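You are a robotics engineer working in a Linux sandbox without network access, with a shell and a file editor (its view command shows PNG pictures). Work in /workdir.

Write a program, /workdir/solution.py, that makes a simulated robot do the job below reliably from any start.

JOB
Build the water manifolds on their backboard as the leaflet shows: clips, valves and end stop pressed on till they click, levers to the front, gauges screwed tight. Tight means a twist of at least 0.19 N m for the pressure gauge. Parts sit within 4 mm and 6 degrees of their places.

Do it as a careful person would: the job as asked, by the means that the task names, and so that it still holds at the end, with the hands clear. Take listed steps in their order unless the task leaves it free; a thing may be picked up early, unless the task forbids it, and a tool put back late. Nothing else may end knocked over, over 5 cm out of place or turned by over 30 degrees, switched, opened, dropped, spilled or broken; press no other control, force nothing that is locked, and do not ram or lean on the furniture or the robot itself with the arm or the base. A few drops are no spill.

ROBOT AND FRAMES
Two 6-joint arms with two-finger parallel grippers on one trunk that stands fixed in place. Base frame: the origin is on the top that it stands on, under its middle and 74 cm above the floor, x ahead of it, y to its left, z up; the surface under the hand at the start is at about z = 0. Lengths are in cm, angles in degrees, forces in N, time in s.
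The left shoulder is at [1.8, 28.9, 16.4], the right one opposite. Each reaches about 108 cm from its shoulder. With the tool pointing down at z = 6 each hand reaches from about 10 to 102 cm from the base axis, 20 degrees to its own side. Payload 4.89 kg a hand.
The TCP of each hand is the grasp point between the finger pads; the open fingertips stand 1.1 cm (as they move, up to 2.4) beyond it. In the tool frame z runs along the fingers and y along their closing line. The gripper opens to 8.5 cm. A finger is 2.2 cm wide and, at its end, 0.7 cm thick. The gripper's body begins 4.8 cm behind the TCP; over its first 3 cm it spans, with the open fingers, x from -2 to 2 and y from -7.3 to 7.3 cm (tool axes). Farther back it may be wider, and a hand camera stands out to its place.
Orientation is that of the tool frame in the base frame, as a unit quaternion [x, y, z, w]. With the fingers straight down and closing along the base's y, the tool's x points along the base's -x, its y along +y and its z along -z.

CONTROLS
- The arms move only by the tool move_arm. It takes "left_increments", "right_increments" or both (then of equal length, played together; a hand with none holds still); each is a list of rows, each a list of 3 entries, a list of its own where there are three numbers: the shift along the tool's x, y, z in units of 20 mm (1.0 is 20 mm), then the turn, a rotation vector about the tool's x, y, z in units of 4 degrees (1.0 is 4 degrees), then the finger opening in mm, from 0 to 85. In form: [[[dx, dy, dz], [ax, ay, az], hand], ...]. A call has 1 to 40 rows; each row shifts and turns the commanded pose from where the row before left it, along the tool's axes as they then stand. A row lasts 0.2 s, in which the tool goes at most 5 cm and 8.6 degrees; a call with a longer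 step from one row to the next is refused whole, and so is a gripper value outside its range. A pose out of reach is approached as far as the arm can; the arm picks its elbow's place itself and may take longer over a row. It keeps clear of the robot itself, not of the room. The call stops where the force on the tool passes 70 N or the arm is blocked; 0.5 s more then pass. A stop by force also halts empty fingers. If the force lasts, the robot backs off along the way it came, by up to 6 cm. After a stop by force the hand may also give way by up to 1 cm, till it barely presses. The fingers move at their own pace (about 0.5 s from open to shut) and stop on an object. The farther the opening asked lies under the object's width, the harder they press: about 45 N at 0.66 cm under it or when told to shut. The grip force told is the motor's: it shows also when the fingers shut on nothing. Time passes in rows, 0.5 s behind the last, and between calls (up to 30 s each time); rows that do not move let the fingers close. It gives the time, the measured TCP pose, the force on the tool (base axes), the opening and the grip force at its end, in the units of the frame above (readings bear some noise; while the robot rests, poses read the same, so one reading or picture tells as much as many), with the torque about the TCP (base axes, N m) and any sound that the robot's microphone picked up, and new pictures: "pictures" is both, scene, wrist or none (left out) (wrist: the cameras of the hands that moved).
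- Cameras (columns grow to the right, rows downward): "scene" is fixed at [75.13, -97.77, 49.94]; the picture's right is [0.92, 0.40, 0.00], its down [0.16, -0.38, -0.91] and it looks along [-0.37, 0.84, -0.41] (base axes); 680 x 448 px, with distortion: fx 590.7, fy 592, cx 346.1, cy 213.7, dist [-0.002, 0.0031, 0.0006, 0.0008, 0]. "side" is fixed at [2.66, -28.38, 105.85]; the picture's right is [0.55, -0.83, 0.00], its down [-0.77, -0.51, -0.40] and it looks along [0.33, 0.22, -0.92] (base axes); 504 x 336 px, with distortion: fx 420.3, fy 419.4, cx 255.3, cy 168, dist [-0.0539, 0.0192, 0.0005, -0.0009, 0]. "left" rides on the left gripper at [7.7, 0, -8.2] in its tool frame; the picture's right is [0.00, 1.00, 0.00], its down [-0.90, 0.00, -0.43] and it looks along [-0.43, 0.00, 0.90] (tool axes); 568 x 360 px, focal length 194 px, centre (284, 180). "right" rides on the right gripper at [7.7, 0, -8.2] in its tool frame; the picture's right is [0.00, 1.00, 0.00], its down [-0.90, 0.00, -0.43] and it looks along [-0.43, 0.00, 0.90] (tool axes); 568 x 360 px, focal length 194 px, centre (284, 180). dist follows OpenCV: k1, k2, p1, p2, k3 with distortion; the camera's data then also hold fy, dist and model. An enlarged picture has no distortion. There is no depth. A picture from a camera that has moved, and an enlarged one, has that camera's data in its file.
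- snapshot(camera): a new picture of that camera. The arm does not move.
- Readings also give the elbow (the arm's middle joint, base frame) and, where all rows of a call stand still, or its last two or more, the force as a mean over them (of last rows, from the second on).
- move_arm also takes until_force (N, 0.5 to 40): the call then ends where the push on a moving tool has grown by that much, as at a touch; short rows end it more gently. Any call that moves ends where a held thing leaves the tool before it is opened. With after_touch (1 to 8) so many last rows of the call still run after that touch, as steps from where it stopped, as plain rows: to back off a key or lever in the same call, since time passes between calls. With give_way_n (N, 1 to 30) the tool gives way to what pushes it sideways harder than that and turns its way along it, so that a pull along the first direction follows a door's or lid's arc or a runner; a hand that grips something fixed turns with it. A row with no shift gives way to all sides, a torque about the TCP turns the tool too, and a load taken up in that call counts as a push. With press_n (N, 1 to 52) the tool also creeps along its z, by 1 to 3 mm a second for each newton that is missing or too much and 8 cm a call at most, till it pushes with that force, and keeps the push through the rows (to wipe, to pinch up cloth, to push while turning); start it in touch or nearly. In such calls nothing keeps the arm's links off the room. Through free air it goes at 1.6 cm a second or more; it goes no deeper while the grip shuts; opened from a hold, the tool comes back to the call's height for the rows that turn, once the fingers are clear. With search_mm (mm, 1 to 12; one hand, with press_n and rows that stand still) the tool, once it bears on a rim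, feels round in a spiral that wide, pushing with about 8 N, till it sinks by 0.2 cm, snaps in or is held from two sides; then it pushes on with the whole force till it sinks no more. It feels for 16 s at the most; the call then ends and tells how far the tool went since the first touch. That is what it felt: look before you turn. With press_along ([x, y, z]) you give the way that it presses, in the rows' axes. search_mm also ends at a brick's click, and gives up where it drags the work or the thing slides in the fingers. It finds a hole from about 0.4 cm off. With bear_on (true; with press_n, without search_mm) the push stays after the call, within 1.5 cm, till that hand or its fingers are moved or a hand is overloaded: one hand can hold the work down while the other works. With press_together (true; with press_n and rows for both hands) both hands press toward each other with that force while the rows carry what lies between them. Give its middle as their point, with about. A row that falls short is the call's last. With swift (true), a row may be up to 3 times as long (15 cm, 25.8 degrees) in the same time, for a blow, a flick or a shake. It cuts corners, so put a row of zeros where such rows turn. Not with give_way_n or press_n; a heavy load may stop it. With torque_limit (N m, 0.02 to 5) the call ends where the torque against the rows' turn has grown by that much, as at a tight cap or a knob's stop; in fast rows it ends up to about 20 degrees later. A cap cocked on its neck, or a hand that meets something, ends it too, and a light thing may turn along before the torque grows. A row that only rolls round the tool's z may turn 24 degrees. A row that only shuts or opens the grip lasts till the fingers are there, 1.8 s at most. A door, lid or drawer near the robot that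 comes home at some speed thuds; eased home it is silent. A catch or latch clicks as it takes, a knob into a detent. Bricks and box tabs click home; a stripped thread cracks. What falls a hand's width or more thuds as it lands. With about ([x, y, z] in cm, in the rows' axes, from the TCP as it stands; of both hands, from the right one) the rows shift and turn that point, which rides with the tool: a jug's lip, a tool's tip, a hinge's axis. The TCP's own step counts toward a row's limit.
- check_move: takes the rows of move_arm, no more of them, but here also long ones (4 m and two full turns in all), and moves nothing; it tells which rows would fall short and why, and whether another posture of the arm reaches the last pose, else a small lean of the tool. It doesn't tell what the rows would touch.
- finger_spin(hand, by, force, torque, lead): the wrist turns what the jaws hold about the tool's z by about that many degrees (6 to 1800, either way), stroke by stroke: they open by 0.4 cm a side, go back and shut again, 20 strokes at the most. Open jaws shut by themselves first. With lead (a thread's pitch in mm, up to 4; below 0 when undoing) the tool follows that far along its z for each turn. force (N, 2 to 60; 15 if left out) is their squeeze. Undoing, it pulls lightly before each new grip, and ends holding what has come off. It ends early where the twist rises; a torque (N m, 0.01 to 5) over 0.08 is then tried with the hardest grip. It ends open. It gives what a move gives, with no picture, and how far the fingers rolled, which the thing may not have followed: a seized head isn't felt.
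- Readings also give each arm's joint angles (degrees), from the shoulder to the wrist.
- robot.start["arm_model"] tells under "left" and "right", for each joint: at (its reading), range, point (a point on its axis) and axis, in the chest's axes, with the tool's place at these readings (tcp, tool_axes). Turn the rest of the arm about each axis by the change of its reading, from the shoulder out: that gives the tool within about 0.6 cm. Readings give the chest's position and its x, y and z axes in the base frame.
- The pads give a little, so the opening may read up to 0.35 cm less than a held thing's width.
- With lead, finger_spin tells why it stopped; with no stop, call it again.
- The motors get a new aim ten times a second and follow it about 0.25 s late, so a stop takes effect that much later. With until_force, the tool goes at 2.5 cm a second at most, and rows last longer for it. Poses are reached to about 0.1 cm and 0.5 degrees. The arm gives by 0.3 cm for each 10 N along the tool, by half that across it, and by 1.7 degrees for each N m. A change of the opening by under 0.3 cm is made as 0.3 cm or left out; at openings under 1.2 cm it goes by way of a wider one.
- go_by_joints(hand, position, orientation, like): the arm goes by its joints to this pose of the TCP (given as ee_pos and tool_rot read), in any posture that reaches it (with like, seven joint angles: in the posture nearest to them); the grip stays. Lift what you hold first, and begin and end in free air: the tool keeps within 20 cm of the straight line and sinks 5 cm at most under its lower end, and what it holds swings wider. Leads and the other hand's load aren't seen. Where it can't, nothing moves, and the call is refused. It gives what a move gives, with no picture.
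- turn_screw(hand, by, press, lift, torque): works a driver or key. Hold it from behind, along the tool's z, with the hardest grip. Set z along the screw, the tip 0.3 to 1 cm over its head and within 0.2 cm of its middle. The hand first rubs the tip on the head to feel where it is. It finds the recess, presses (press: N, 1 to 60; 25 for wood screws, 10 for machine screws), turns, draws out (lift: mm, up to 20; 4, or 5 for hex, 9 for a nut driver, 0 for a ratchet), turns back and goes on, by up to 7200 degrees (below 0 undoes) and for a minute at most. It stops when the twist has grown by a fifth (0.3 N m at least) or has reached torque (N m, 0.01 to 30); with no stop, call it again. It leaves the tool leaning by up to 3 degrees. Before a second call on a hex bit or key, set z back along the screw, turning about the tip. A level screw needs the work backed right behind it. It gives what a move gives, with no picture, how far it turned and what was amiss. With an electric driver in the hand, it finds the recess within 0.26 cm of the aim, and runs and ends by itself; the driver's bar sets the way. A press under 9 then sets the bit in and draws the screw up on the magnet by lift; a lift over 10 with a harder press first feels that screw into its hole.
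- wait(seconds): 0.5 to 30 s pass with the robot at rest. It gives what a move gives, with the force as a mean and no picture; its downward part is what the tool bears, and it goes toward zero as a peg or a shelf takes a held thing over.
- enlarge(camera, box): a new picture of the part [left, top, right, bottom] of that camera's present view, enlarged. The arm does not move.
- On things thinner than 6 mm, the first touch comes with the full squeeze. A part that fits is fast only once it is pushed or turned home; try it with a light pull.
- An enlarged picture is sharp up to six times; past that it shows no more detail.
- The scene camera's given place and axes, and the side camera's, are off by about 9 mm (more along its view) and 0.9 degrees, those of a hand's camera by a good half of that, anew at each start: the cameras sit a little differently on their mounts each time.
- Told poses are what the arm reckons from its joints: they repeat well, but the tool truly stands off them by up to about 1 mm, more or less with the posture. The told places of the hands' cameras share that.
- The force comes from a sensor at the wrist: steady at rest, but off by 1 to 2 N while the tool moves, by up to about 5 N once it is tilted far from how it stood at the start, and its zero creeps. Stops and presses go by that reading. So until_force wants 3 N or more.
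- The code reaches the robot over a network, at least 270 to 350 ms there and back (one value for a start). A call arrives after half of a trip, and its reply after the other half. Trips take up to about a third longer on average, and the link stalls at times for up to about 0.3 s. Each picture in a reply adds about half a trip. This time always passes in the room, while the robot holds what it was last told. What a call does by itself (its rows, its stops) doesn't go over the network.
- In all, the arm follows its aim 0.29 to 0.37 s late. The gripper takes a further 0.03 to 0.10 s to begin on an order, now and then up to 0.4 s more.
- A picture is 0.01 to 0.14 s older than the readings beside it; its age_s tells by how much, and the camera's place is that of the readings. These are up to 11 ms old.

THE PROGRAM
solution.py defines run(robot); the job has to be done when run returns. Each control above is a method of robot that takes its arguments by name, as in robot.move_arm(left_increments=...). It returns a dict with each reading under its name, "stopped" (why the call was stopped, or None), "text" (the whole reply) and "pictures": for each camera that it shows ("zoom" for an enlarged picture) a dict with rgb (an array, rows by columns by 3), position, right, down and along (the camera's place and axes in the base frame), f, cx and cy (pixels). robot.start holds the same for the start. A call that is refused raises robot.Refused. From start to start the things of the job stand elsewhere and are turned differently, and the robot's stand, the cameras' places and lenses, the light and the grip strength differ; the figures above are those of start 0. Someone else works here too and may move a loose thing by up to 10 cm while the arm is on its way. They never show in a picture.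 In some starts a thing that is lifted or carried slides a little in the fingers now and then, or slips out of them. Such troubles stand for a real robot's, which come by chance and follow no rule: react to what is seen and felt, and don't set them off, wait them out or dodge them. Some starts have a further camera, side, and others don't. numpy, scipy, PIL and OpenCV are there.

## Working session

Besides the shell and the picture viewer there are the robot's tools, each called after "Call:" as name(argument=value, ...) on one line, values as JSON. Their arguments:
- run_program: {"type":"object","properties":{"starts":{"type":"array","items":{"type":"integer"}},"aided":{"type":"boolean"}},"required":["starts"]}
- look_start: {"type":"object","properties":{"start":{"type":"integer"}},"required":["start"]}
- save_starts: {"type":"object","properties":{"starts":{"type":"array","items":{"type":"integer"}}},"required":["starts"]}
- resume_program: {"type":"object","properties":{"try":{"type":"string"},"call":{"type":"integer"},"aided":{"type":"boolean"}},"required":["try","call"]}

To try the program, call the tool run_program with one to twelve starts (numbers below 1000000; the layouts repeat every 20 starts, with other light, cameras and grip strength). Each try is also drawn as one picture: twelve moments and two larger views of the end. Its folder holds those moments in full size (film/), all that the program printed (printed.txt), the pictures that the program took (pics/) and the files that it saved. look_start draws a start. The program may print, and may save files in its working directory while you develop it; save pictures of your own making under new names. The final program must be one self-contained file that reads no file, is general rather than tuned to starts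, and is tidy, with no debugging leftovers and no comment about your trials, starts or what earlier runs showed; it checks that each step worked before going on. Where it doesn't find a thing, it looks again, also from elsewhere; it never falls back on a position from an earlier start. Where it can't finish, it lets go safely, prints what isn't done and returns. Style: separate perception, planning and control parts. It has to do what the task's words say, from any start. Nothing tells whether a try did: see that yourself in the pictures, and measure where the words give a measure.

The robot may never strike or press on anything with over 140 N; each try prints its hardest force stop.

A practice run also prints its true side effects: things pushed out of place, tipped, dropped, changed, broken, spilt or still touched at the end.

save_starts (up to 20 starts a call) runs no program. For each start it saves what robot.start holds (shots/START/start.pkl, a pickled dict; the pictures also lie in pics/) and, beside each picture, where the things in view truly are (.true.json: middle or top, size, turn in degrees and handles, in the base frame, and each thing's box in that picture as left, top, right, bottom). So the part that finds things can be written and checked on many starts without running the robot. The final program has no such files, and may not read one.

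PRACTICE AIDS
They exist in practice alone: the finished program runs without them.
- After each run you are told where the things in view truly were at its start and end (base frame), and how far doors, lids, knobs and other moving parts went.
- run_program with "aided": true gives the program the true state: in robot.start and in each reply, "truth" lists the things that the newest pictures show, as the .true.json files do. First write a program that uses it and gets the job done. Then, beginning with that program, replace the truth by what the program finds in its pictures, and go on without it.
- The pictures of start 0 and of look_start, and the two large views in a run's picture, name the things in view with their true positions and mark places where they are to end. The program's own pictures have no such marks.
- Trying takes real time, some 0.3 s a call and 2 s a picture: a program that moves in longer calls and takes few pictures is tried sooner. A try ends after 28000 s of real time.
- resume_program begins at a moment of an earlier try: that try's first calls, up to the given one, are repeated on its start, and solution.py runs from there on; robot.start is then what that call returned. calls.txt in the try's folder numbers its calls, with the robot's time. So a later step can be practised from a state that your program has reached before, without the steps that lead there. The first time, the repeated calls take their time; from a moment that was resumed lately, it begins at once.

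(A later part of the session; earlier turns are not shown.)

```bash
cd /workdir && wc -l dev/src/* dev/wrap.py && cat dev/src/00_head.py dev/src/10_models.py
```

```text
   201 dev/src/00_head.py
   207 dev/src/10_models.py
   461 dev/src/20_perception.py
   370 dev/src/30_planning.py
   247 dev/src/40_control.py
   452 dev/src/50_job.py
    79 dev/wrap.py
  2017 total
"""Builds the water manifold set on its backboard, in the order that the leaflet gives.

Parts of this file:
  geometry    poses and convex solids
  models      the shapes of the kit, the gripper and the fixed surroundings
  perception  finding things in the hand cameras' pictures and measuring their poses
  planning    arm kinematics, clearances, and the choice of grasps, views and paths
  control     the robot's calls, wrapped as moves, grips and presses
  job         the steps of the leaflet, each checked before the next

Lengths are in cm, angles in degrees, forces in N.  A pose is a 4 x 4 matrix in the base frame.
"""
import itertools
from dataclasses import dataclass, field
from functools import cached_property, lru_cache

import cv2
import numpy as np
from scipy.spatial import ConvexHull, cKDTree
from scipy.spatial.distance import cdist
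from scipy.spatial.transform import Rotation


# ======================================================================================
# Geometry
# ======================================================================================

X, Y, Z = np.eye(3)


def pose(position=(0, 0, 0), rotation=None):
    result = np.eye(4)
    result[:3, 3] = position
    if rotation is not None:
        result[:3, :3] = rotation
    return result


def shift(x=0.0, y=0.0, z=0.0):
    return pose((x, y, z))


def spin(vector):
    """The rotation matrix of a rotation vector in degrees."""
    return cv2.Rodrigues(np.radians(np.asarray(vector, float)))[0]


def turn(axis, angle):
    return pose(rotation=spin(axis * angle))


def rotation_vector(rotation):
    return Rotation.from_matrix(rotation).as_rotvec(degrees=True)


def inverse(frame):
    return pose(-frame[:3, :3].T @ frame[:3, 3], frame[:3, :3].T)


def apply(frame, points):
    return np.asarray(points, float) @ frame[:3, :3].T + frame[:3, 3]


def unit(vectors):
    return vectors / np.maximum(np.linalg.norm(vectors, axis=-1, keepdims=True), 1e-9)


def heading(vector):
    return np.degrees(np.arctan2(vector[1], vector[0]))


def wrap(angle):
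    return (angle + 180.0) % 360.0 - 180.0


def angle_between(a, b):
    return np.degrees(np.arccos(np.clip(unit(a) @ unit(b), -1.0, 1.0)))


def distance(a, b):
    """The distance between the origins of two poses."""
    return np.linalg.norm(a[:3, 3] - b[:3, 3])


def downward(position, yaw, pitch=0.0):
    """A tool pose with the fingers down and the camera's side toward the heading yaw."""
    return pose(position) @ turn(Z, yaw) @ turn(X, 180.0) @ turn(Y, pitch)


class Solid:
    """A convex piece of one material."""

    def __init__(self, material, points):
        points = np.asarray(points, float)
        hull = ConvexHull(points)
        self.material = material
        self.corners, self.triangles = points[hull.vertices], points[hull.simplices]
        self.planes, face = np.unique(hull.equations.round(5) + 0.0, axis=0, return_inverse=True)
        edges = np.array([(*np.delete(hull.simplices[i], k), face[i], face[j])
                          for i, neighbours in enumerate(hull.neighbors)
                          for k, j in enumerate(neighbours) if i < j and face[i] != face[j]])
        self.edge_ends, self.edge_faces = points[edges[:, :2]], edges[:, 2:]
        self.low, self.high = self.corners.min(0), self.corners.max(0)
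        self.centre = (self.low + self.high) / 2
        self.radius = np.linalg.norm(self.corners - self.centre, axis=1).max()

    def hit(self, eye, rays):
        """How far each unit ray goes from the eye till it enters the solid."""
        depth = np.full(len(rays), np.inf)
        offset = self.centre - eye
        near = np.flatnonzero(offset @ offset - (rays @ offset) ** 2 < self.radius ** 2)
        if len(near):
            slope = rays[near] @ self.planes[:, :3].T + 1e-12
            reach = -(self.planes[:, :3] @ eye + self.planes[:, 3]) / slope
            enter = np.where(slope < 0, reach, -np.inf).max(1)
            leave = np.where(slope > 0, reach, np.inf).min(1)
            depth[near] = np.where((enter < leave) & (enter > 0), enter, np.inf)
        return depth

    def outline(self, eye, spacing):
        """Points on the silhouette as seen from the eye, with their outward normals."""
        facing = self.planes[:, :3] @ eye + self.planes[:, 3] > 0
        ends = self.edge_ends[facing[self.edge_faces[:, 0]] != facing[self.edge_faces[:, 1]]]
        start, along = ends[:, 0], ends[:, 1] - ends[:, 0]
        normals = unit(np.cross(along, start - eye))
        normals *= np.sign(np.sum(normals * (start - self.centre), axis=1))[:, None]
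        lengths = np.linalg.norm(np.cross(along, unit(start - eye)), axis=1)
        total = np.cumsum(lengths)
        marks = np.arange(spacing / 2, total[-1] if len(total) else 0, spacing)
        edge = np.searchsorted(total, marks)
        share = (total[edge] - marks) / lengths[edge]
        return start[edge] + share[:, None] * along[edge], normals[edge]


def box(material, xs, ys, zs, bevel=0.0):
    corners = np.array(list(itertools.product(xs, ys, zs)), float)
    if bevel:
        inward = bevel * np.sign(corners.mean(0) - corners)
        steps = np.vstack([1 - np.eye(3), 0.3 + 0.7 * np.eye(3)])
        corners = np.vstack([corners + inward * step for step in steps])
    return Solid(material, corners)


def lathe(material, profile, frame=np.eye(4), sides=20):
    """A body of revolution about the frame's z, from (radius, height) pairs."""
    angles = (np.arange(sides) + 0.5) * 2 * np.pi / sides
    rings = [(r * np.cos(a), r * np.sin(a), z) for r, z in profile for a in angles]
    return Solid(material, apply(frame, rings))


@lru_cache(maxsize=None)
def corners(shape):
    return np.vstack([solid.corners for solid in shape])


@lru_cache(maxsize=None)
def bounds(shape):
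    """The middle and the radius of a ball round a shape, which is a tuple of solids."""
    points = corners(shape)
    centre = (points.min(0) + points.max(0)) / 2
    return centre, np.linalg.norm(points - centre, axis=1).max()


def cast(bodies, eye, rays):
    """The first solid of the (shape, pose) bodies that each ray meets: depth and material."""
    depth = np.full(len(rays), np.inf)
    material = np.full(len(rays), "", dtype="U8")
    for shape, frame in bodies:
        centre, radius = bounds(shape)
        offset = apply(frame, centre) - eye
        if not np.any(offset @ offset - (rays @ offset) ** 2 < radius ** 2):
            continue
        local_eye, local_rays = apply(inverse(frame), eye), rays @ frame[:3, :3]
        for solid in shape:
            reach = solid.hit(local_eye, local_rays)
            nearer = reach < depth
            depth[nearer], material[nearer] = reach[nearer], solid.material
    return depth, material


@lru_cache(maxsize=None)
def skin(shape):
    """Points spread over the surface of a shape, more closely on small pieces."""
    points = [corners(shape)]
    for solid in shape:
        spacing = np.clip(np.median(solid.high - solid.low) / 14, 0.4, 1.5)
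        for a, b, c in solid.triangles:
            count = int(np.ceil(max(map(np.linalg.norm, (a - b, b - c, c - a))) / spacing))
            s, t = np.triu_indices(count + 1)
            spread = a + np.outer(s, b - a) / count + np.outer(count - t, c - a) / count
            points.append(spread[np.unique((spread / spacing).round(), axis=0, return_index=True)[1]])
    points = np.vstack(points)
    return points[np.unique((points / 0.3).round(), axis=0, return_index=True)[1]]


@lru_cache(maxsize=None)
def core(shape, depth=0.35):
    """Points that lie about this deep under the surface of a shape."""
    halves = [(solid, (solid.high - solid.low) / 2) for solid in shape]
    return np.vstack([solid.centre + (skin((solid,)) - solid.centre) * (1 - depth / half)
                      for solid, half in halves if half.min() > depth])


# ======================================================================================
# Models
# ======================================================================================

SLAB = 1.8                                   # thickness of the backboard and of the valve block
SADDLE_Y = {"red": 4.25, "blue": -4.25}      # the board's +y is its back, the inlets point to -x
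SADDLE_X, SADDLE_Z, CLIP_Z = 13.5, 2.9, 6.0
STUB_X, PORT_X = (-9.0, -4.0, 1.0), 8.3
STUB_SEAT, PORT_SEAT = 3.6, 3.6              # above the manifold's underside
PEGS = tuple(itertools.product((-3.0, 3.0), (-6.0, 0.0, 6.0)))
WALL_Y = 36.0                                # the back of the bench, behind the board's middle
ANY_YAW = tuple(range(0, 360, 15))


@dataclass(frozen=True)
class Grip:
    """How a part is held from above to be mounted."""
    tips: tuple          # where the middle between the fingertips lies in the part's frame
    yaws: tuple          # the headings that the camera's side of the hand may take in that frame
    width: float


@dataclass(frozen=True, eq=False)
class Kind:
    """A sort of thing: its shape, how it shows in a picture, how it rests and how it is held."""
    name: str
    shape: tuple
    anchor: tuple                # a point in a piece that is seen from above, and its colours
    grain: float                 # the step of the search for it
    rests: tuple = (np.eye(4),)  # its poses at rest on a level top, upright first
    tumbles: tuple = ()          # the ways in which it may be turned when it has fallen on other things
    round: bool = False
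    grips: tuple = ()            # the best first
    pinches: tuple = ()          # points by which it can be taken when it isn't upright


@dataclass(eq=False)
class Thing:
    kind: Kind
    pose: np.ndarray
    score: float = 1.0

    @property
    def body(self):
        return self.kind.shape, self.pose

    @property
    def centre(self):
        return apply(self.pose, bounds(self.kind.shape)[0])

    @property
    def radius(self):
        return bounds(self.kind.shape)[1]

    @property
    def lean(self):
        return angle_between(self.pose[:3, 2], Z)


def depth_in(thing, points):
    """How deep each point lies in a thing; below zero it is outside."""
    local = apply(inverse(thing.pose), points)
    return np.max([-(local @ solid.planes[:, :3].T + solid.planes[:, 3]).max(1) for solid in thing.kind.shape], axis=0)


def resting(shape, *turns):
    """The poses in which the shape, turned in these ways, just touches the plane z = 0."""
    return tuple(shift(z=-apply(way, corners(shape))[:, 2].min()) @ way for way in (np.eye(4), *turns))


def tumbling(tilt_axis, tilts, roll_axis=Z, rolls=(0,)):
    return tuple(turn(tilt_axis, tilt) @ turn(roll_axis, roll) for tilt in tilts for roll in rolls)


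def board_kind():
    shape = [box("wood", (-19, 19), (-8.5, 8.5), (0, SLAB)),
             box("blue", (-3.5, 3.5), (-8.2, -6.4), (SLAB, SLAB + 0.02)),
             box("red", (-3.5, 3.5), (6.4, 8.2), (SLAB, SLAB + 0.02))]
    for x in (-SADDLE_X, SADDLE_X):
        xs = (x - 1, x + 1)
        shape += [box("black", xs, (-7.4, 7.4), (SLAB, 3.2)), box("black", xs, (-2.75, 2.75), (3.2, 4.43))]
        for side in (-1, 1):
            section = ((5.7, 3.2), (5.7, 5.5), (6.0, 5.95), (7.4, 5.95), (7.4, 3.2))
            shape += [Solid("black", [(end, side * y, z) for end in xs for y, z in section]),
                      lathe("black", ((0.43, 5.95), (0.43, 7.0), (0.3, 7.2)), shift(x, side * 6.55), 10)]
    return Kind("backboard", tuple(shape), ((0, -7.3, SLAB), ("blue",)), 0.6)


def manifold_kind(name, colour):
    inlet = shift(z=1.7) @ turn(Y, -90)
    shape = [box("white", (-14.6, 14.6), (-1.4, 1.4), (0.3, 3.1), 0.1),
             box(colour, (-16.3, -14.6), (-1.7, 1.7), (0, 3.4), 0.3),
             box(colour, (14.6, 16.3), (-1.7, 1.7), (0, 3.4), 0.3),
             box(colour, (-11, 11), (-1.42, -1.4), (1.2, 2.2)),
             box(colour, (2.9, 6.3), (-0.8, 0.8), (3.1, 3.12)),
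             lathe("brass", ((1.35, 16.3), (1.35, 17.2)), inlet, 6),
             lathe("brass", ((1.05, 17.2), (1.05, 18.6)), inlet, 12),
             lathe("brass", ((1.17, 3.1), (1.17, 3.5)), shift(PORT_X), 6),
             lathe("brass", ((0.57, 3.5), (0.57, 4.85)), shift(PORT_X), 12)]
    for x in STUB_X:
        shape += [lathe("brass", ((1.17, 3.1), (1.17, 3.55)), shift(x), 6),
                  lathe("copper", ((0.8, 3.55), (0.8, 5.3), (0.68, 5.5)), shift(x), 14)]
    shape = tuple(shape)
    return Kind(name, shape, ((15.45, 0, 1.7), (colour,)), 0.5, resting(shape, turn(X, 90), turn(X, -90)),
                tumbling(Y, (0, -7, 7), X, range(-90, 91, 30)),
                grips=tuple(Grip((-1.5, 0, z), (0, 180), 2.8) for z in (1.0, 2.1)),
                pinches=((-4.0, 0, 4.1), (1.0, 0, 4.1)))


def clip_kind():
    shape = (box("white", (-1, 1), (-7.4, 7.4), (0, 0.8)),
             box("white", (-0.69, 0.69), (-2.45, 2.45), (0.8, 2.2), 0.1),
             *(lathe("black", ((0.46, -0.01), (0.46, 0.81)), shift(y=y), 12) for y in (-6.55, 6.55)))
    return Kind("clip", shape, ((0, 0, 0.8), ("white",)), 0.4, resting(shape, turn(Y, 90), turn(Y, 180)),
                tumbling(X, (0, -12, 12, -26, 26), Y, range(0, 360, 45)),
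                grips=(Grip((0, 0, 0.92), (90, -90), 1.35), Grip((0, 0, 0.92), (0, 180), 4.9)),
                pinches=((0, 0, 1.7),))


def valve_kind(colour):
    shape = (lathe("brass", ((1.24, 0), (1.24, 5.7), (1.05, 6.0))),
             lathe(colour, ((0.79, 6.0), (0.79, 8.3), (0.72, 8.4))),
             lathe("black", ((0.58, 8.4), (0.58, 8.41)), sides=14),
             lathe("brass", ((0.5, 1.1), (0.5, 1.77)), shift(z=3.1) @ turn(X, 90), 8),
             box(colour, (-0.62, 0.62), (-2.12, -1.77), (2.5, 7.05), 0.06))
    lying = [turn(X, 90) @ turn(Z, roll) for roll in (72, -72)]
    return Kind(colour + " valve", shape, ((0, 0, 7.4), (colour,)), 0.3, resting(shape, *lying),
                (np.eye(4), *tumbling(X, (25, 50, 70, 90, 110, 130), Z, range(0, 360, 45))),
                grips=(Grip((0, 0, 6.1), (-90,), 1.55), Grip((0, 0, 6.1), (90,), 1.55)),
                pinches=tuple((0, 0, z) for z in (4.0, 3.4, 4.6, 5.2, 1.1)))


def stop_kind():
    shape = (lathe("brass", ((1.24, 0), (1.24, 2.85), (1.12, 3.0))),
             lathe("black", ((0.85, -0.01), (0.85, 0)), sides=14))
    return Kind("end stop", shape, ((0, 0, 1.5), ("brass",)), 0.35, resting(shape, turn(X, 90), turn(X, 180)),
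                tumbling(X, range(0, 181, 20)), round=True,
                grips=tuple(Grip((0, 0, z), ANY_YAW, 2.5) for z in (1.0, 2.0)), pinches=((0, 0, 1.5),))


def gauge_kind():
    shape = (lathe("brass", ((1.25, 0), (1.25, 1.3)), sides=12),
             lathe("brass", ((0.8, 1.3), (0.8, 2.1)), sides=12),
             lathe("black", ((2.2, 2.1), (2.2, 4.0)), sides=28),
             lathe("white", ((2.23, 4.0), (2.23, 4.25)), sides=28))
    return Kind("gauge", shape, ((0, 0, 3.6), ("white", "black")), 0.4,
                resting(shape, turn(X, 90), turn(X, 66), turn(X, 180)), tumbling(X, range(0, 181, 20)),
                round=True, grips=(Grip((0, 0, 2.6), ANY_YAW, 4.4),), pinches=((0, 0, 3.1),))


def block_kind():
    shape = (box("wood", (-6.25, 6.25), (-9, 9), (0, SLAB)),
             *(lathe("peg", ((0.62, SLAB), (0.62, 2.8)), shift(x, y), 10) for x, y in PEGS))
    return Kind("valve block", shape, ((0, 0, SLAB), ()), 0.5)


def leaflet_kind():
    sections = {"white": ((-9.65, 0), (5.0, 26.5), (5.1, 26.4), (-9.5, 0)),
                "card": ((-9.4, 0), (5.1, 26.2), (5.2, 26.2), (9.65, 0))}
    shape = tuple(Solid(material, [(x, y, z) for x in (-21, 21) for y, z in section])
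                  for material, section in sections.items())
    return Kind("leaflet", shape, ((0, -4.1, 10), ("white",)), 1.5)


BOARD, BLOCK, LEAFLET = board_kind(), block_kind(), leaflet_kind()
MANIFOLD = {"red": manifold_kind("hot manifold", "red"), "blue": manifold_kind("cold manifold", "blue")}
VALVE = {colour: valve_kind(colour) for colour in ("red", "blue")}
CLIP, STOP, GAUGE = clip_kind(), stop_kind(), gauge_kind()
KIT = {MANIFOLD["red"]: 1, MANIFOLD["blue"]: 1, VALVE["red"]: 2, VALVE["blue"]: 3, CLIP: 2, GAUGE: 2, STOP: 1}

TRUNK = (lathe("robot", ((5.2, 0), (5.2, 9))), box("robot", (-12, 7.5), (-3.0, 3.0), (8.5, 12)),
         box("robot", (-14, 2.6), (-2.6, 2.6), (12, 70)),
         *(lathe("robot", ((8.0, 0), (6.5, 10), (6.5, 24)), shift(6, y)) for y in (-42, 42)))
JOINT = (lathe("robot", ((4.5, -7.5), (8.0, -3.5), (8.0, 3.5), (4.5, 7.5)), sides=8),)


def tip_reach(opening):
    """How far the fingertips stand beyond the TCP: they swing on links as the gripper shuts."""
    return np.sqrt(5.715 ** 2 - (opening / 2 - 0.55) ** 2) - 3.255


def finger_boxes(opening):
    """The pads, their backs and the links as (xs, ys, zs) spans in the tool frame."""
    gap, tip = opening / 2, tip_reach(opening)
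    finger = ((1.1, 0.7, 3.75, 0.0), (0.8, 1.3, 4.4, 0.5), (1.4, 3.4, 7.5, 4.3))
    return [((-x, x), sorted((side * gap, side * (gap + y))), (tip - back, tip - front))
            for side in (-1, 1) for x, y, back, front in finger]


def palm_box(opening):
    half = max(6.3, opening / 2 + 3.4)
    return (-2, 2), (-half, half), (-10, -4.8)


def hand_boxes(opening, camera):
    """Boxes round the whole hand with its wrist, its plug and its camera."""
    return np.array([*finger_boxes(opening), palm_box(opening), ((-4, 4), (-4, 4), (-30, -9.7)),
                     ((-5.5, 0), (-1.8, 1.8), (-13, -8.0)),
                     ((0, camera[0] + 2.4), (-1.5, 1.5), (-14, camera[2] + 0.3))])


@lru_cache(maxsize=None)
def gripper_shape(opening):
    """What a hand's camera sees of its own gripper."""
    return tuple(box("gripper", *spans) for spans in (*finger_boxes(opening), palm_box(opening)))
```

```bash
cd /workdir && cat dev/src/20_perception.py | head -420
```

```text
# ======================================================================================
# Perception
# ======================================================================================

COLOURS = ("red", "blue", "brass", "copper", "white", "black")
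FLAT = (2.0, 2.0, 0, 0, 0, 15.0)             # how far a fit may stray: x, y, z, and turns about them
UPRIGHT = (1.0, 1.0, 1.0, 0, 0, 15.0)
IN_HAND = (0.5, 0.05, 0.5, 0.5, 6.0, 6.0)
LOOSE = (2.0, 2.0, 1.5, 10.0, 10.0, 15.0)
PLAIN, SURE, DOUBTFUL = 0.65, 0.5, 0.35      # scores at which a thing is settled, believed and given up


def ramp(values, low, high):
    return np.clip((values - low) / (high - low), 0, 1)


def colour_index(materials):
    """For each material its colour map; the last map is blank, for those without one."""
    return np.array([COLOURS.index(m) if m in COLOURS else len(COLOURS) for m in materials], int)


def camera_pose(picture):
    axes = np.column_stack([picture["right"], picture["down"], picture["along"]])
    return pose(picture["position"], Rotation.from_matrix(axes).as_matrix())


class View:
    """A picture of a hand's camera, with the place from which it was taken."""

    def __init__(self, picture, tool, opening, mount, joints):
        self.rgb, self.focal = picture["rgb"], picture["f"]
        self.middle = np.array([picture["cx"], picture["cy"]]) - 0.5
        self.tool = tool
        self.set_mount(mount)
        self.robot = [(gripper_shape(round(max(opening, 0.0), 1)), tool), (TRUNK, np.eye(4)),
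                      *((JOINT, pose(joint)) for joint in joints[self.contains(self.project(joints), -200)])]

    def set_mount(self, mount):
        self.camera = self.tool @ mount
        self.eye = self.camera[:3, 3]

    @cached_property
    def tones(self):
        return cv2.GaussianBlur(np.sqrt(self.rgb.astype(np.float32) / 255), (0, 0), 0.8)

    @cached_property
    def colours(self):
        """For each pixel, how much it looks like each of the COLOURS."""
        red, green, blue = cv2.split(cv2.GaussianBlur(self.rgb.astype(np.float32), (0, 0), 0.7))
        total = red + green + blue + 20
        u, v, light = (red - green) / total, (green - blue) / total, total / 3
        chroma = np.hypot(u, v)
        brass = ramp(v - 0.35 * u, 0.08, 0.12)
        return np.dstack([ramp(u - v, 0.09, 0.2), ramp(-u - v, 0.06, 0.16), brass,
                          ramp(u, 0.11, 0.16) * ramp(v, 0.05, 0.08) * (1 - brass),
                          ramp(light / 4000 - chroma, -0.04, 0.0) * ramp(light, 65, 100),
                          ramp(-light, -90, -55) * ramp(-chroma, -0.13, -0.06), 0 * u])

    def project(self, points):
        local = (points - self.eye) @ self.camera[:3, :3]
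        return local[..., :2] / np.maximum(local[..., 2:], 0.1) * self.focal + self.middle

    def rays(self, pixels):
        slopes = (pixels - self.middle) / self.focal
        return unit(np.column_stack([slopes, np.ones(len(slopes))])) @ self.camera[:3, :3].T

    def pixel_size(self, point):
        return max((point - self.eye) @ self.camera[:3, 2], 1.0) / self.focal

    def contains(self, pixels, margin=3):
        height, width = self.rgb.shape[:2]
        return np.all((pixels > margin) & (pixels < (width - 1 - margin, height - 1 - margin)), axis=-1)

    def colour_at(self, points, index):
        height, width = self.rgb.shape[:2]
        pixels = np.clip(self.project(points) + 0.5, 0, (width - 1, height - 1)).astype(int)
        return self.colours[pixels[..., 1], pixels[..., 0], index]

    def cover(self, bodies):
        """The pixels that these bodies take up."""
        mask = np.zeros(self.rgb.shape[:2], np.uint8)
        for shape, frame in bodies:
            for solid in shape:
                points = apply(frame, solid.corners)
                if np.all((points - self.eye) @ self.camera[:3, 2] > 0.1):
                    cv2.fillConvexPoly(mask, cv2.convexHull(self.project(points).round().astype(np.int32)), 1)
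        return cv2.dilate(mask, np.ones((5, 5)))


@dataclass
class Outline:
    """Points where a piece of a shape stands against something of another material."""
    points: np.ndarray
    normals: np.ndarray
    inner: np.ndarray
    outer: np.ndarray

    def __getitem__(self, keep):
        return Outline(self.points[keep], self.normals[keep], self.inner[keep], self.outer[keep])

    def __len__(self):
        return len(self.points)


def own_outline(shape, eye, spacing, inset):
    """The outline that an eye sees of a shape standing alone, all in the shape's frame."""
    pieces = [solid.outline(eye, spacing) for solid in shape]
    points, normals = (np.vstack(part) for part in zip(*pieces))
    materials = np.repeat([solid.material for solid in shape], [len(piece[0]) for piece in pieces])
    reach = np.linalg.norm(points - eye, axis=1)
    probes = np.vstack([points - inset * normals, points + inset * normals])
    depth, met = (result.reshape(2, -1) for result in cast([(shape, np.eye(4))], eye, unit(probes - eye)))
    keep = (met[0] == materials) & (met[1] != materials) & np.all(depth > reach - 0.3 - 6 * inset, axis=0)
    return Outline(points, normals, colour_index(materials), colour_index(met[1]))[keep]


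def seen_outline(view, thing, others):
    """The part of a thing's outline that a view shows, with its shares of the whole and of the unhidden part."""
    size = view.pixel_size(thing.centre)
    spacing = max(3 * size, thing.radius / 40)
    own = own_outline(thing.kind.shape, apply(inverse(thing.pose), view.eye), spacing, max(1.2 * size, 0.06))
    line = Outline(apply(thing.pose, own.points), own.normals @ thing.pose[:3, :3].T, own.inner, own.outer)
    line = line[view.contains(view.project(line.points))]
    offsets = line.points + 2 * size * line.normals - view.eye
    depth, behind = cast([*view.robot, *(other.body for other in others)], view.eye, unit(offsets))
    blends = (colour_index(behind) == line.inner) & (line.inner < len(COLOURS)) & (line.outer == len(COLOURS))
    unhidden = depth > np.linalg.norm(offsets, axis=1) - 0.4
    line = line[unhidden & ~blends]
    return line, len(line) / max(len(own), 1), len(line) / max(unhidden.sum(), 1)


def edge_offsets(view, line, reach):
    """For each outline point, by how many pixels the picture's edge lies outward of it (nan: none)."""
    pixels = view.project(line.points)
    across = unit(view.project(line.points + 0.01 * line.normals) - pixels)
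    steps = np.arange(-reach - 3, reach + 4)
    probes = (pixels[:, None] + across[:, None] * steps[:, None]).astype(np.float32)
    tones = cv2.remap(view.tones, probes[..., 0], probes[..., 1], cv2.INTER_LINEAR, borderMode=cv2.BORDER_REPLICATE)
    slope = np.linalg.norm(tones[:, 3:-1] - tones[:, 1:-3], axis=2)
    columns, rows = np.clip(probes + 0.5, 0, np.array(view.rgb.shape[1::-1]) - 1).astype(int).transpose(2, 0, 1)
    colour = view.colours[rows, columns, line.inner[:, None]]
    fading = np.clip(colour[:, :-6] - colour[:, 6:], -0.3, 1.0)
    peak = (slope[:, 1:-1] >= slope[:, 2:]) & (slope[:, 1:-1] >= slope[:, :-2]) & (slope[:, 1:-1] > 0.015)
    merit = peak * np.minimum(slope[:, 1:-1], 0.1) * (0.35 + fading) * np.exp(-(steps[3:-3] / reach) ** 2)
    best, each = merit.argmax(1), np.arange(len(line))
    before, top, after = (slope[each, best + k] for k in range(3))
    offsets = steps[3:-3][best] + np.clip(0.5 * (before - after) / (before - 2 * top + after - 1e-9), -0.5, 0.5)
    return np.where(merit.max(1) > 0, offsets, np.nan), across


def edge_misfits(view, thing, others, reach):
    """Outline points, their misfits in units of the expected scatter, and how a shift would cut those."""
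    line = seen_outline(view, thing, others)[0]
    if not len(line):
        return np.zeros((0, 3)), np.zeros(0), np.zeros((0, 3))
    size = view.pixel_size(thing.centre)
    reach = int(np.clip(reach / size, 2, 40))
    offsets, across = edge_offsets(view, line, reach)
    local = (line.points - view.eye) @ view.camera[:3, :3]
    pull = np.column_stack([across, -np.sum(across * local[:, :2], axis=1) / local[:, 2]])
    pull = (pull * view.focal / local[:, 2:]) @ view.camera[:3, :3].T
    found, scatter = np.isfinite(offsets), max(0.7, reach / 3)
    return line.points[found], offsets[found] / scatter, pull[found] / scatter


def twist_columns(points, pull, frame):
    """How the misfits answer to shifts along, and turns about, the axes of a frame."""
    moments = np.radians(np.cross(points - frame[:3, 3], pull))
    return np.hstack([pull @ frame[:3, :3], moments @ frame[:3, :3]])


def twisted(frame, twist):
    """The motion in the base frame that a twist in the given frame stands for."""
    return frame @ pose(twist[:3], spin(twist[3:])) @ inverse(frame)


def robust_step(columns, misfits, strayed, spread):
    """The least-squares step that discounts outliers and keeps the whole change within its spread."""
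    spread = np.maximum(spread, 1e-5)
    step = np.zeros(len(spread))
    for scale in (3.0, 1.5, 1.0, 1.0, 1.0):
        weighted = columns.T * (0.25 / (1 + ((misfits - columns @ step) / scale) ** 2))
        step = np.linalg.solve(weighted @ columns + np.diag(spread ** -2.0), weighted @ misfits - strayed / spread ** 2)
    return step


def fit(views, thing, others, spread=FLAT, reaches=(0.6, 0.35, 0.2, 0.12), axes=np.eye(3)):
    """A copy of the thing, moved till its outline lies on the edges in the views, with its score."""
    thing, strayed = Thing(thing.kind, thing.pose), np.zeros(6)
    for reach in reaches:
        points, misfits, pull = map(np.concatenate, zip(*(edge_misfits(v, thing, others, reach) for v in views)))
        frame = pose(thing.centre, axes)
        step = robust_step(twist_columns(points, pull, frame), misfits, strayed, np.array(spread))
        thing.pose, strayed = twisted(frame, step) @ thing.pose, strayed + step
    thing.score = agreement(views, thing, others)[0]
    return thing


def balance(index):
    """Weights for outline points that give the small patches of a colour a fair say."""
    weights = (index < len(COLOURS)) / np.sqrt(np.bincount(index)[index])
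    return weights / max(weights.sum(), 1e-9)


def agreement(views, thing, others):
    """How well the views bear out a thing's colours and edges (0 to 1), and how much of it they show."""
    scores, shares = [], []
    for view in views:
        line, share, distinct = seen_outline(view, thing, others)
        if len(line) < 8:
            continue
        size = view.pixel_size(thing.centre)
        offsets, _ = edge_offsets(view, line, int(max(3, 0.25 / size)))
        sharp = np.mean(np.abs(offsets) < max(1.2, 0.08 / size))
        inset = max(2 * size, 0.15) * line.normals
        contrast = view.colour_at(line.points - inset, line.inner) - view.colour_at(line.points + inset, line.inner)
        tinted = np.any(line.inner < len(COLOURS))
        score = np.sqrt(sharp * max(contrast @ balance(line.inner), 0.0)) if tinted else sharp
        score *= ramp(distinct, 0.3, 0.75)
        telling = np.isin(line.inner, colour_index(thing.kind.anchor[1]))
        scores.append(score * ramp(contrast[telling].mean(), -0.1, 0.3) if telling.sum() > 5 else score)
        shares.append(share)
    return (np.average(scores, weights=shares), max(shares)) if scores else (0.0, 0.0)


@lru_cache(maxsize=None)
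def stencil(kind, bearing):
    """Probes inside and outside a kind's outline, as seen from one of a few rounded bearings."""
    centre, radius = bounds(kind.shape)
    eye = centre + (30 + radius) * unit(np.array(bearing) + (0.011, 0.007, 0.003))
    line = own_outline(kind.shape, eye, kind.grain / 2, kind.grain / 3)
    if not np.any(line.inner < len(COLOURS)):
        return np.zeros((64, 3)), np.zeros((64, 3)), np.full(64, len(COLOURS))
    chosen = np.random.default_rng(0).choice(len(line), 64, p=balance(line.inner))
    points, step = line.points[chosen], kind.grain * line.normals[chosen]
    return points - step, points + step, line.inner[chosen]


def strange_pixels(view, kind, known):
    """The pixels that have the colour of a kind's anchor and aren't accounted for, and a step to sample them by."""
    step = max(kind.grain * view.focal / max(view.eye[2], 10.0), 1.0)
    colours = kind.anchor[1]
    accounted = [([solid for solid in thing.kind.shape if solid.material in colours or thing.kind is LEAFLET],
                  thing.pose) for thing in known]
    mask = (view.colours[..., colour_index(colours)].max(2) > 0.5) * (1 - view.cover([*view.robot, *accounted]))
    return cv2.morphologyEx(mask, cv2.MORPH_CLOSE, np.ones((int(4 * step) | 1,) * 2)) > 0, step


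def anchor_places(view, kind, known, heights):
    """For each height, the points there that the view shows in the colour of a kind's anchor."""
    mask, step = strange_pixels(view, kind, known)
    grid = np.mgrid[0:mask.shape[1] - 1:step, 0:mask.shape[0] - 1:step].reshape(2, -1).T.round().astype(int)
    rays = view.rays(grid[mask[grid[:, 1], grid[:, 0]]])
    rays = rays[rays[:, 2] < -0.3]
    return [view.eye + rays * ((height - view.eye[2]) / rays[:, 2:]) for height in heights]


def match(view, kind, way, origins, probes=slice(None)):
    """How well a view's colours follow the outline of a kind, turned this way, at each of these origins."""
    bearings = np.round(3 * unit(view.eye - origins - way @ bounds(kind.shape)[0]) @ way).astype(int)
    _, first, group = np.unique(bearings @ (1, 8, 64), return_index=True, return_inverse=True)
    stencils = [stencil(kind, tuple(bearing)) for bearing in bearings[first]]
    inside, outside, index = (np.array(part)[:, probes] for part in zip(*stencils))
    inner, outer = (view.colour_at(origins[:, None] + (side @ way.T)[group], index[group])
                    for side in (inside, outside))
    return np.mean(inner - outer, axis=1)


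def proposals(views, kind, rest, places):
    """Scored poses that match the pictures: turned as in the rest, in any heading, the anchor at one of the places."""
    span = np.linalg.norm(apply(rest, corners(kind.shape))[:, :2] - apply(rest, kind.anchor[0])[:2], axis=1).max()
    turns = 1 if kind.round and abs(rest[2, 2]) > 0.99 else int(np.clip(4.5 * span / kind.grain, 30, 180))
    for yaw in np.arange(turns) * 360 / turns:
        way = spin(Z * yaw) @ rest[:3, :3]
        origins = places - way @ kind.anchor[0]
        for probes, least in ((slice(12), 0.15), (slice(None), 0.25)):
            if len(origins):
                origins = origins[match(views[0], kind, way, origins, probes) > least]
        if len(origins):
            scores = np.mean([match(view, kind, way, origins) for view in views], axis=0)
            yield from ((scores[k], pose(origins[k], way)) for k in np.argsort(-scores)[:40])


def refine(views, kind, known, guesses, spread):
    """Fits the most promising of the (score, pose, sort) guesses that differ from each other; the best first."""
    tried, sightings = [], []
    for score, frame, sort in sorted(guesses, key=lambda guess: -guess[0]):
        guess = Thing(kind, frame)
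        centre = guess.centre
        if any(np.linalg.norm(place - centre) < 3 and (sort == other_sort or other_score > score + 0.15)
               for other_score, other_sort, place in tried):
            continue
        tried.append((score, sort, centre))
        sighting = fit(views, guess, known, spread, np.array([1.8, 1.0, 0.55, 0.3]) * kind.grain)
        if agreement(views, sighting, known)[1] > 0.4:
            sightings.append(sighting)
        if len(tried) >= 20:
            break
    return sorted(sightings, key=lambda thing: -thing.score)


def detect(views, kind, known, levels=(0.0,), wanted=lambda places, level: np.ones(len(places), bool)):
    """Sightings of a kind at rest on a level top in the first view, besides the known things; the best first."""
    sorts = list(itertools.product(levels, kind.rests))
    layers = anchor_places(views[0], kind, known, [level + apply(rest, kind.anchor[0])[2] for level, rest in sorts])
    guesses = [(score - 0.05 * (rest is not kind.rests[0]), frame, sort)
               for sort, ((level, rest), places) in enumerate(zip(sorts, layers))
               for score, frame in proposals(views, kind, rest, places[wanted(places, level)])]
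    return refine(views, kind, known, guesses, FLAT)


def detect_tumbled(views, kind, known, wanted):
    """Sightings of a kind that lies anyhow, at the places where both views show its anchor's colour."""
    places = np.vstack(anchor_places(views[0], kind, known, np.arange(0.6, 15, 2 * kind.grain)))
    places = places[wanted(places) & views[1].contains(views[1].project(places))]
    columns, rows = views[1].project(places).round().astype(int).T
    places = places[strange_pixels(views[1], kind, known)[0][rows, columns]]
    places = places[np.argsort(np.linalg.norm(views[1].project(places) - views[1].middle, axis=1))[:3000]]
    guesses = []
    for sort, way in enumerate(kind.tumbles):
        lowest = apply(way, kind.anchor[0])[2] - apply(way, corners(kind.shape))[:, 2].min()
        guesses += [(*guess, sort) for guess in proposals(views, kind, way, places[places[:, 2] > lowest - 1])]
    return refine(views, kind, known, guesses, LOOSE)


def measure(views, flat, others):
    """A thing's pose: as it was fitted flat on its top, unless the views say clearly that it is otherwise."""
    loose = fit(views, flat, others, LOOSE, (0.6, 0.6, 0.35, 0.2, 0.12))
    points = corners(flat.kind.shape)
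    lifted = np.abs(apply(loose.pose, points) - apply(flat.pose, points))[:, 2].max()
    if flat.lean < 1:
        return loose if lifted > 0.6 and loose.score > flat.score + 0.06 else flat
    return loose if loose.score > flat.score else flat


def overlap(first, second):
    """The share of one thing that claims the same room as another."""
    if np.linalg.norm(first.centre - second.centre) > first.radius + second.radius:
        return 0.0
    return np.mean(depth_in(second, apply(first.pose, core(first.kind.shape))) > 0)


def calibrate(views, board, others, mount):
    """The camera's true place on its hand and the board's pose, from views of the board all round."""
    spread, strayed = np.array([0.6, 0.6, 0.8, 0.8, 0.8, 0.8, *FLAT]), np.zeros(12)
    board = Thing(board.kind, board.pose)
    for reach in (1.6, 1.2, 0.8, 0.5, 0.3, 0.2, 0.15, 0.12):
        columns, misfits = [], []
        for view in views:
            points, misfit, pull = edge_misfits(view, board, others, reach)
            columns.append(np.hstack([-twist_columns(points, pull, view.camera),
                                      twist_columns(points, pull, board.pose)]))
            misfits.append(misfit)
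        step = robust_step(np.vstack(columns), np.concatenate(misfits), strayed, spread)
        strayed += step
        mount, board.pose = mount @ pose(step[:3], spin(step[3:6])), twisted(board.pose, step[6:]) @ board.pose
        for view in views:
            view.set_mount(mount)
    board.score = agreement(views, board, others)[0]
    return mount, board


@dataclass
class Bench:
    """What is known to stand on the bench."""
    board: Thing = None
    leaflet: Thing = None
    block: Thing = None
    loose: list = field(default_factory=list)
    mounted: list = field(default_factory=list)
    footing: list = field(default_factory=list)      # places at which something has been seen to rest

    def things(self, *left_out):
        everything = (self.board, self.leaflet, self.block, *self.loose, *self.mounted)
        return [thing for thing in everything if thing is not None and thing not in left_out]

    def lacking(self, kind):
        return KIT[kind] - sum(thing.kind is kind for thing in self.loose + self.mounted)

    def over_slab(self, points, margin=0.0):
        """Which points lie over the backboard or the valve block."""
        over = np.zeros(len(points), bool)
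        for slab in (self.board, self.block):
            if slab is not None:
                local = np.abs(apply(inverse(slab.pose), points)[:, :2])
                over |= np.all(local < slab.kind.shape[0].high[:2] + margin, axis=1)
        return over

    def wall_gap(self, points):
        if self.board is None:
            return np.full(len(points), np.inf)
        return WALL_Y - apply(inverse(self.board.pose), points)[:, 1]

    def may_hold(self, places, level=None):
        """Where a thing can be: at all, or at rest on this level."""
        inside = (self.wall_gap(places) > 2) & (np.hypot(*places[:, :2].T) > 6) & (depth_in(self.leaflet, places) < -1)
        if level is None:
            return inside
        if level == 0:
            return inside & ~self.over_slab(places, -2.0)
        return inside & (self.over_slab(places, 5.0) | (self.block is None))

    def update(self, views, sought=None):
        """Brings the loose things into line with a pair of views; the sought kind may lie in any way."""
        due = [thing for thing in self.loose if agreement(views, thing, self.things(thing))[1] > 0.5]
        again = [fit(views, thing, self.things(thing)) for thing in due]
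        self.loose = [thing for thing in self.loose if thing not in due]
        self.admit(views, [thing for thing in again if thing.kind is not STOP], PLAIN)
        kinds = [kind for kind in KIT if sum(thing.kind is kind for thing in self.mounted) < KIT[kind]]
        tumbled = []
        if sought is not None and self.lacking(sought) > 0:
            tumbled = [Thing(sought, thing.pose, thing.score - 0.08)
                       for thing in detect_tumbled(views, sought, self.things(), self.may_hold)]
        for order in (views, views[::-1]):
            fresh = [thing for kind in kinds for thing in detect(order, kind, self.things(), (0.0, SLAB), self.may_hold)]
            self.admit(views, again + fresh + tumbled, SURE)
        self.admit(views, again, DOUBTFUL)
        self.update_block(views)
```

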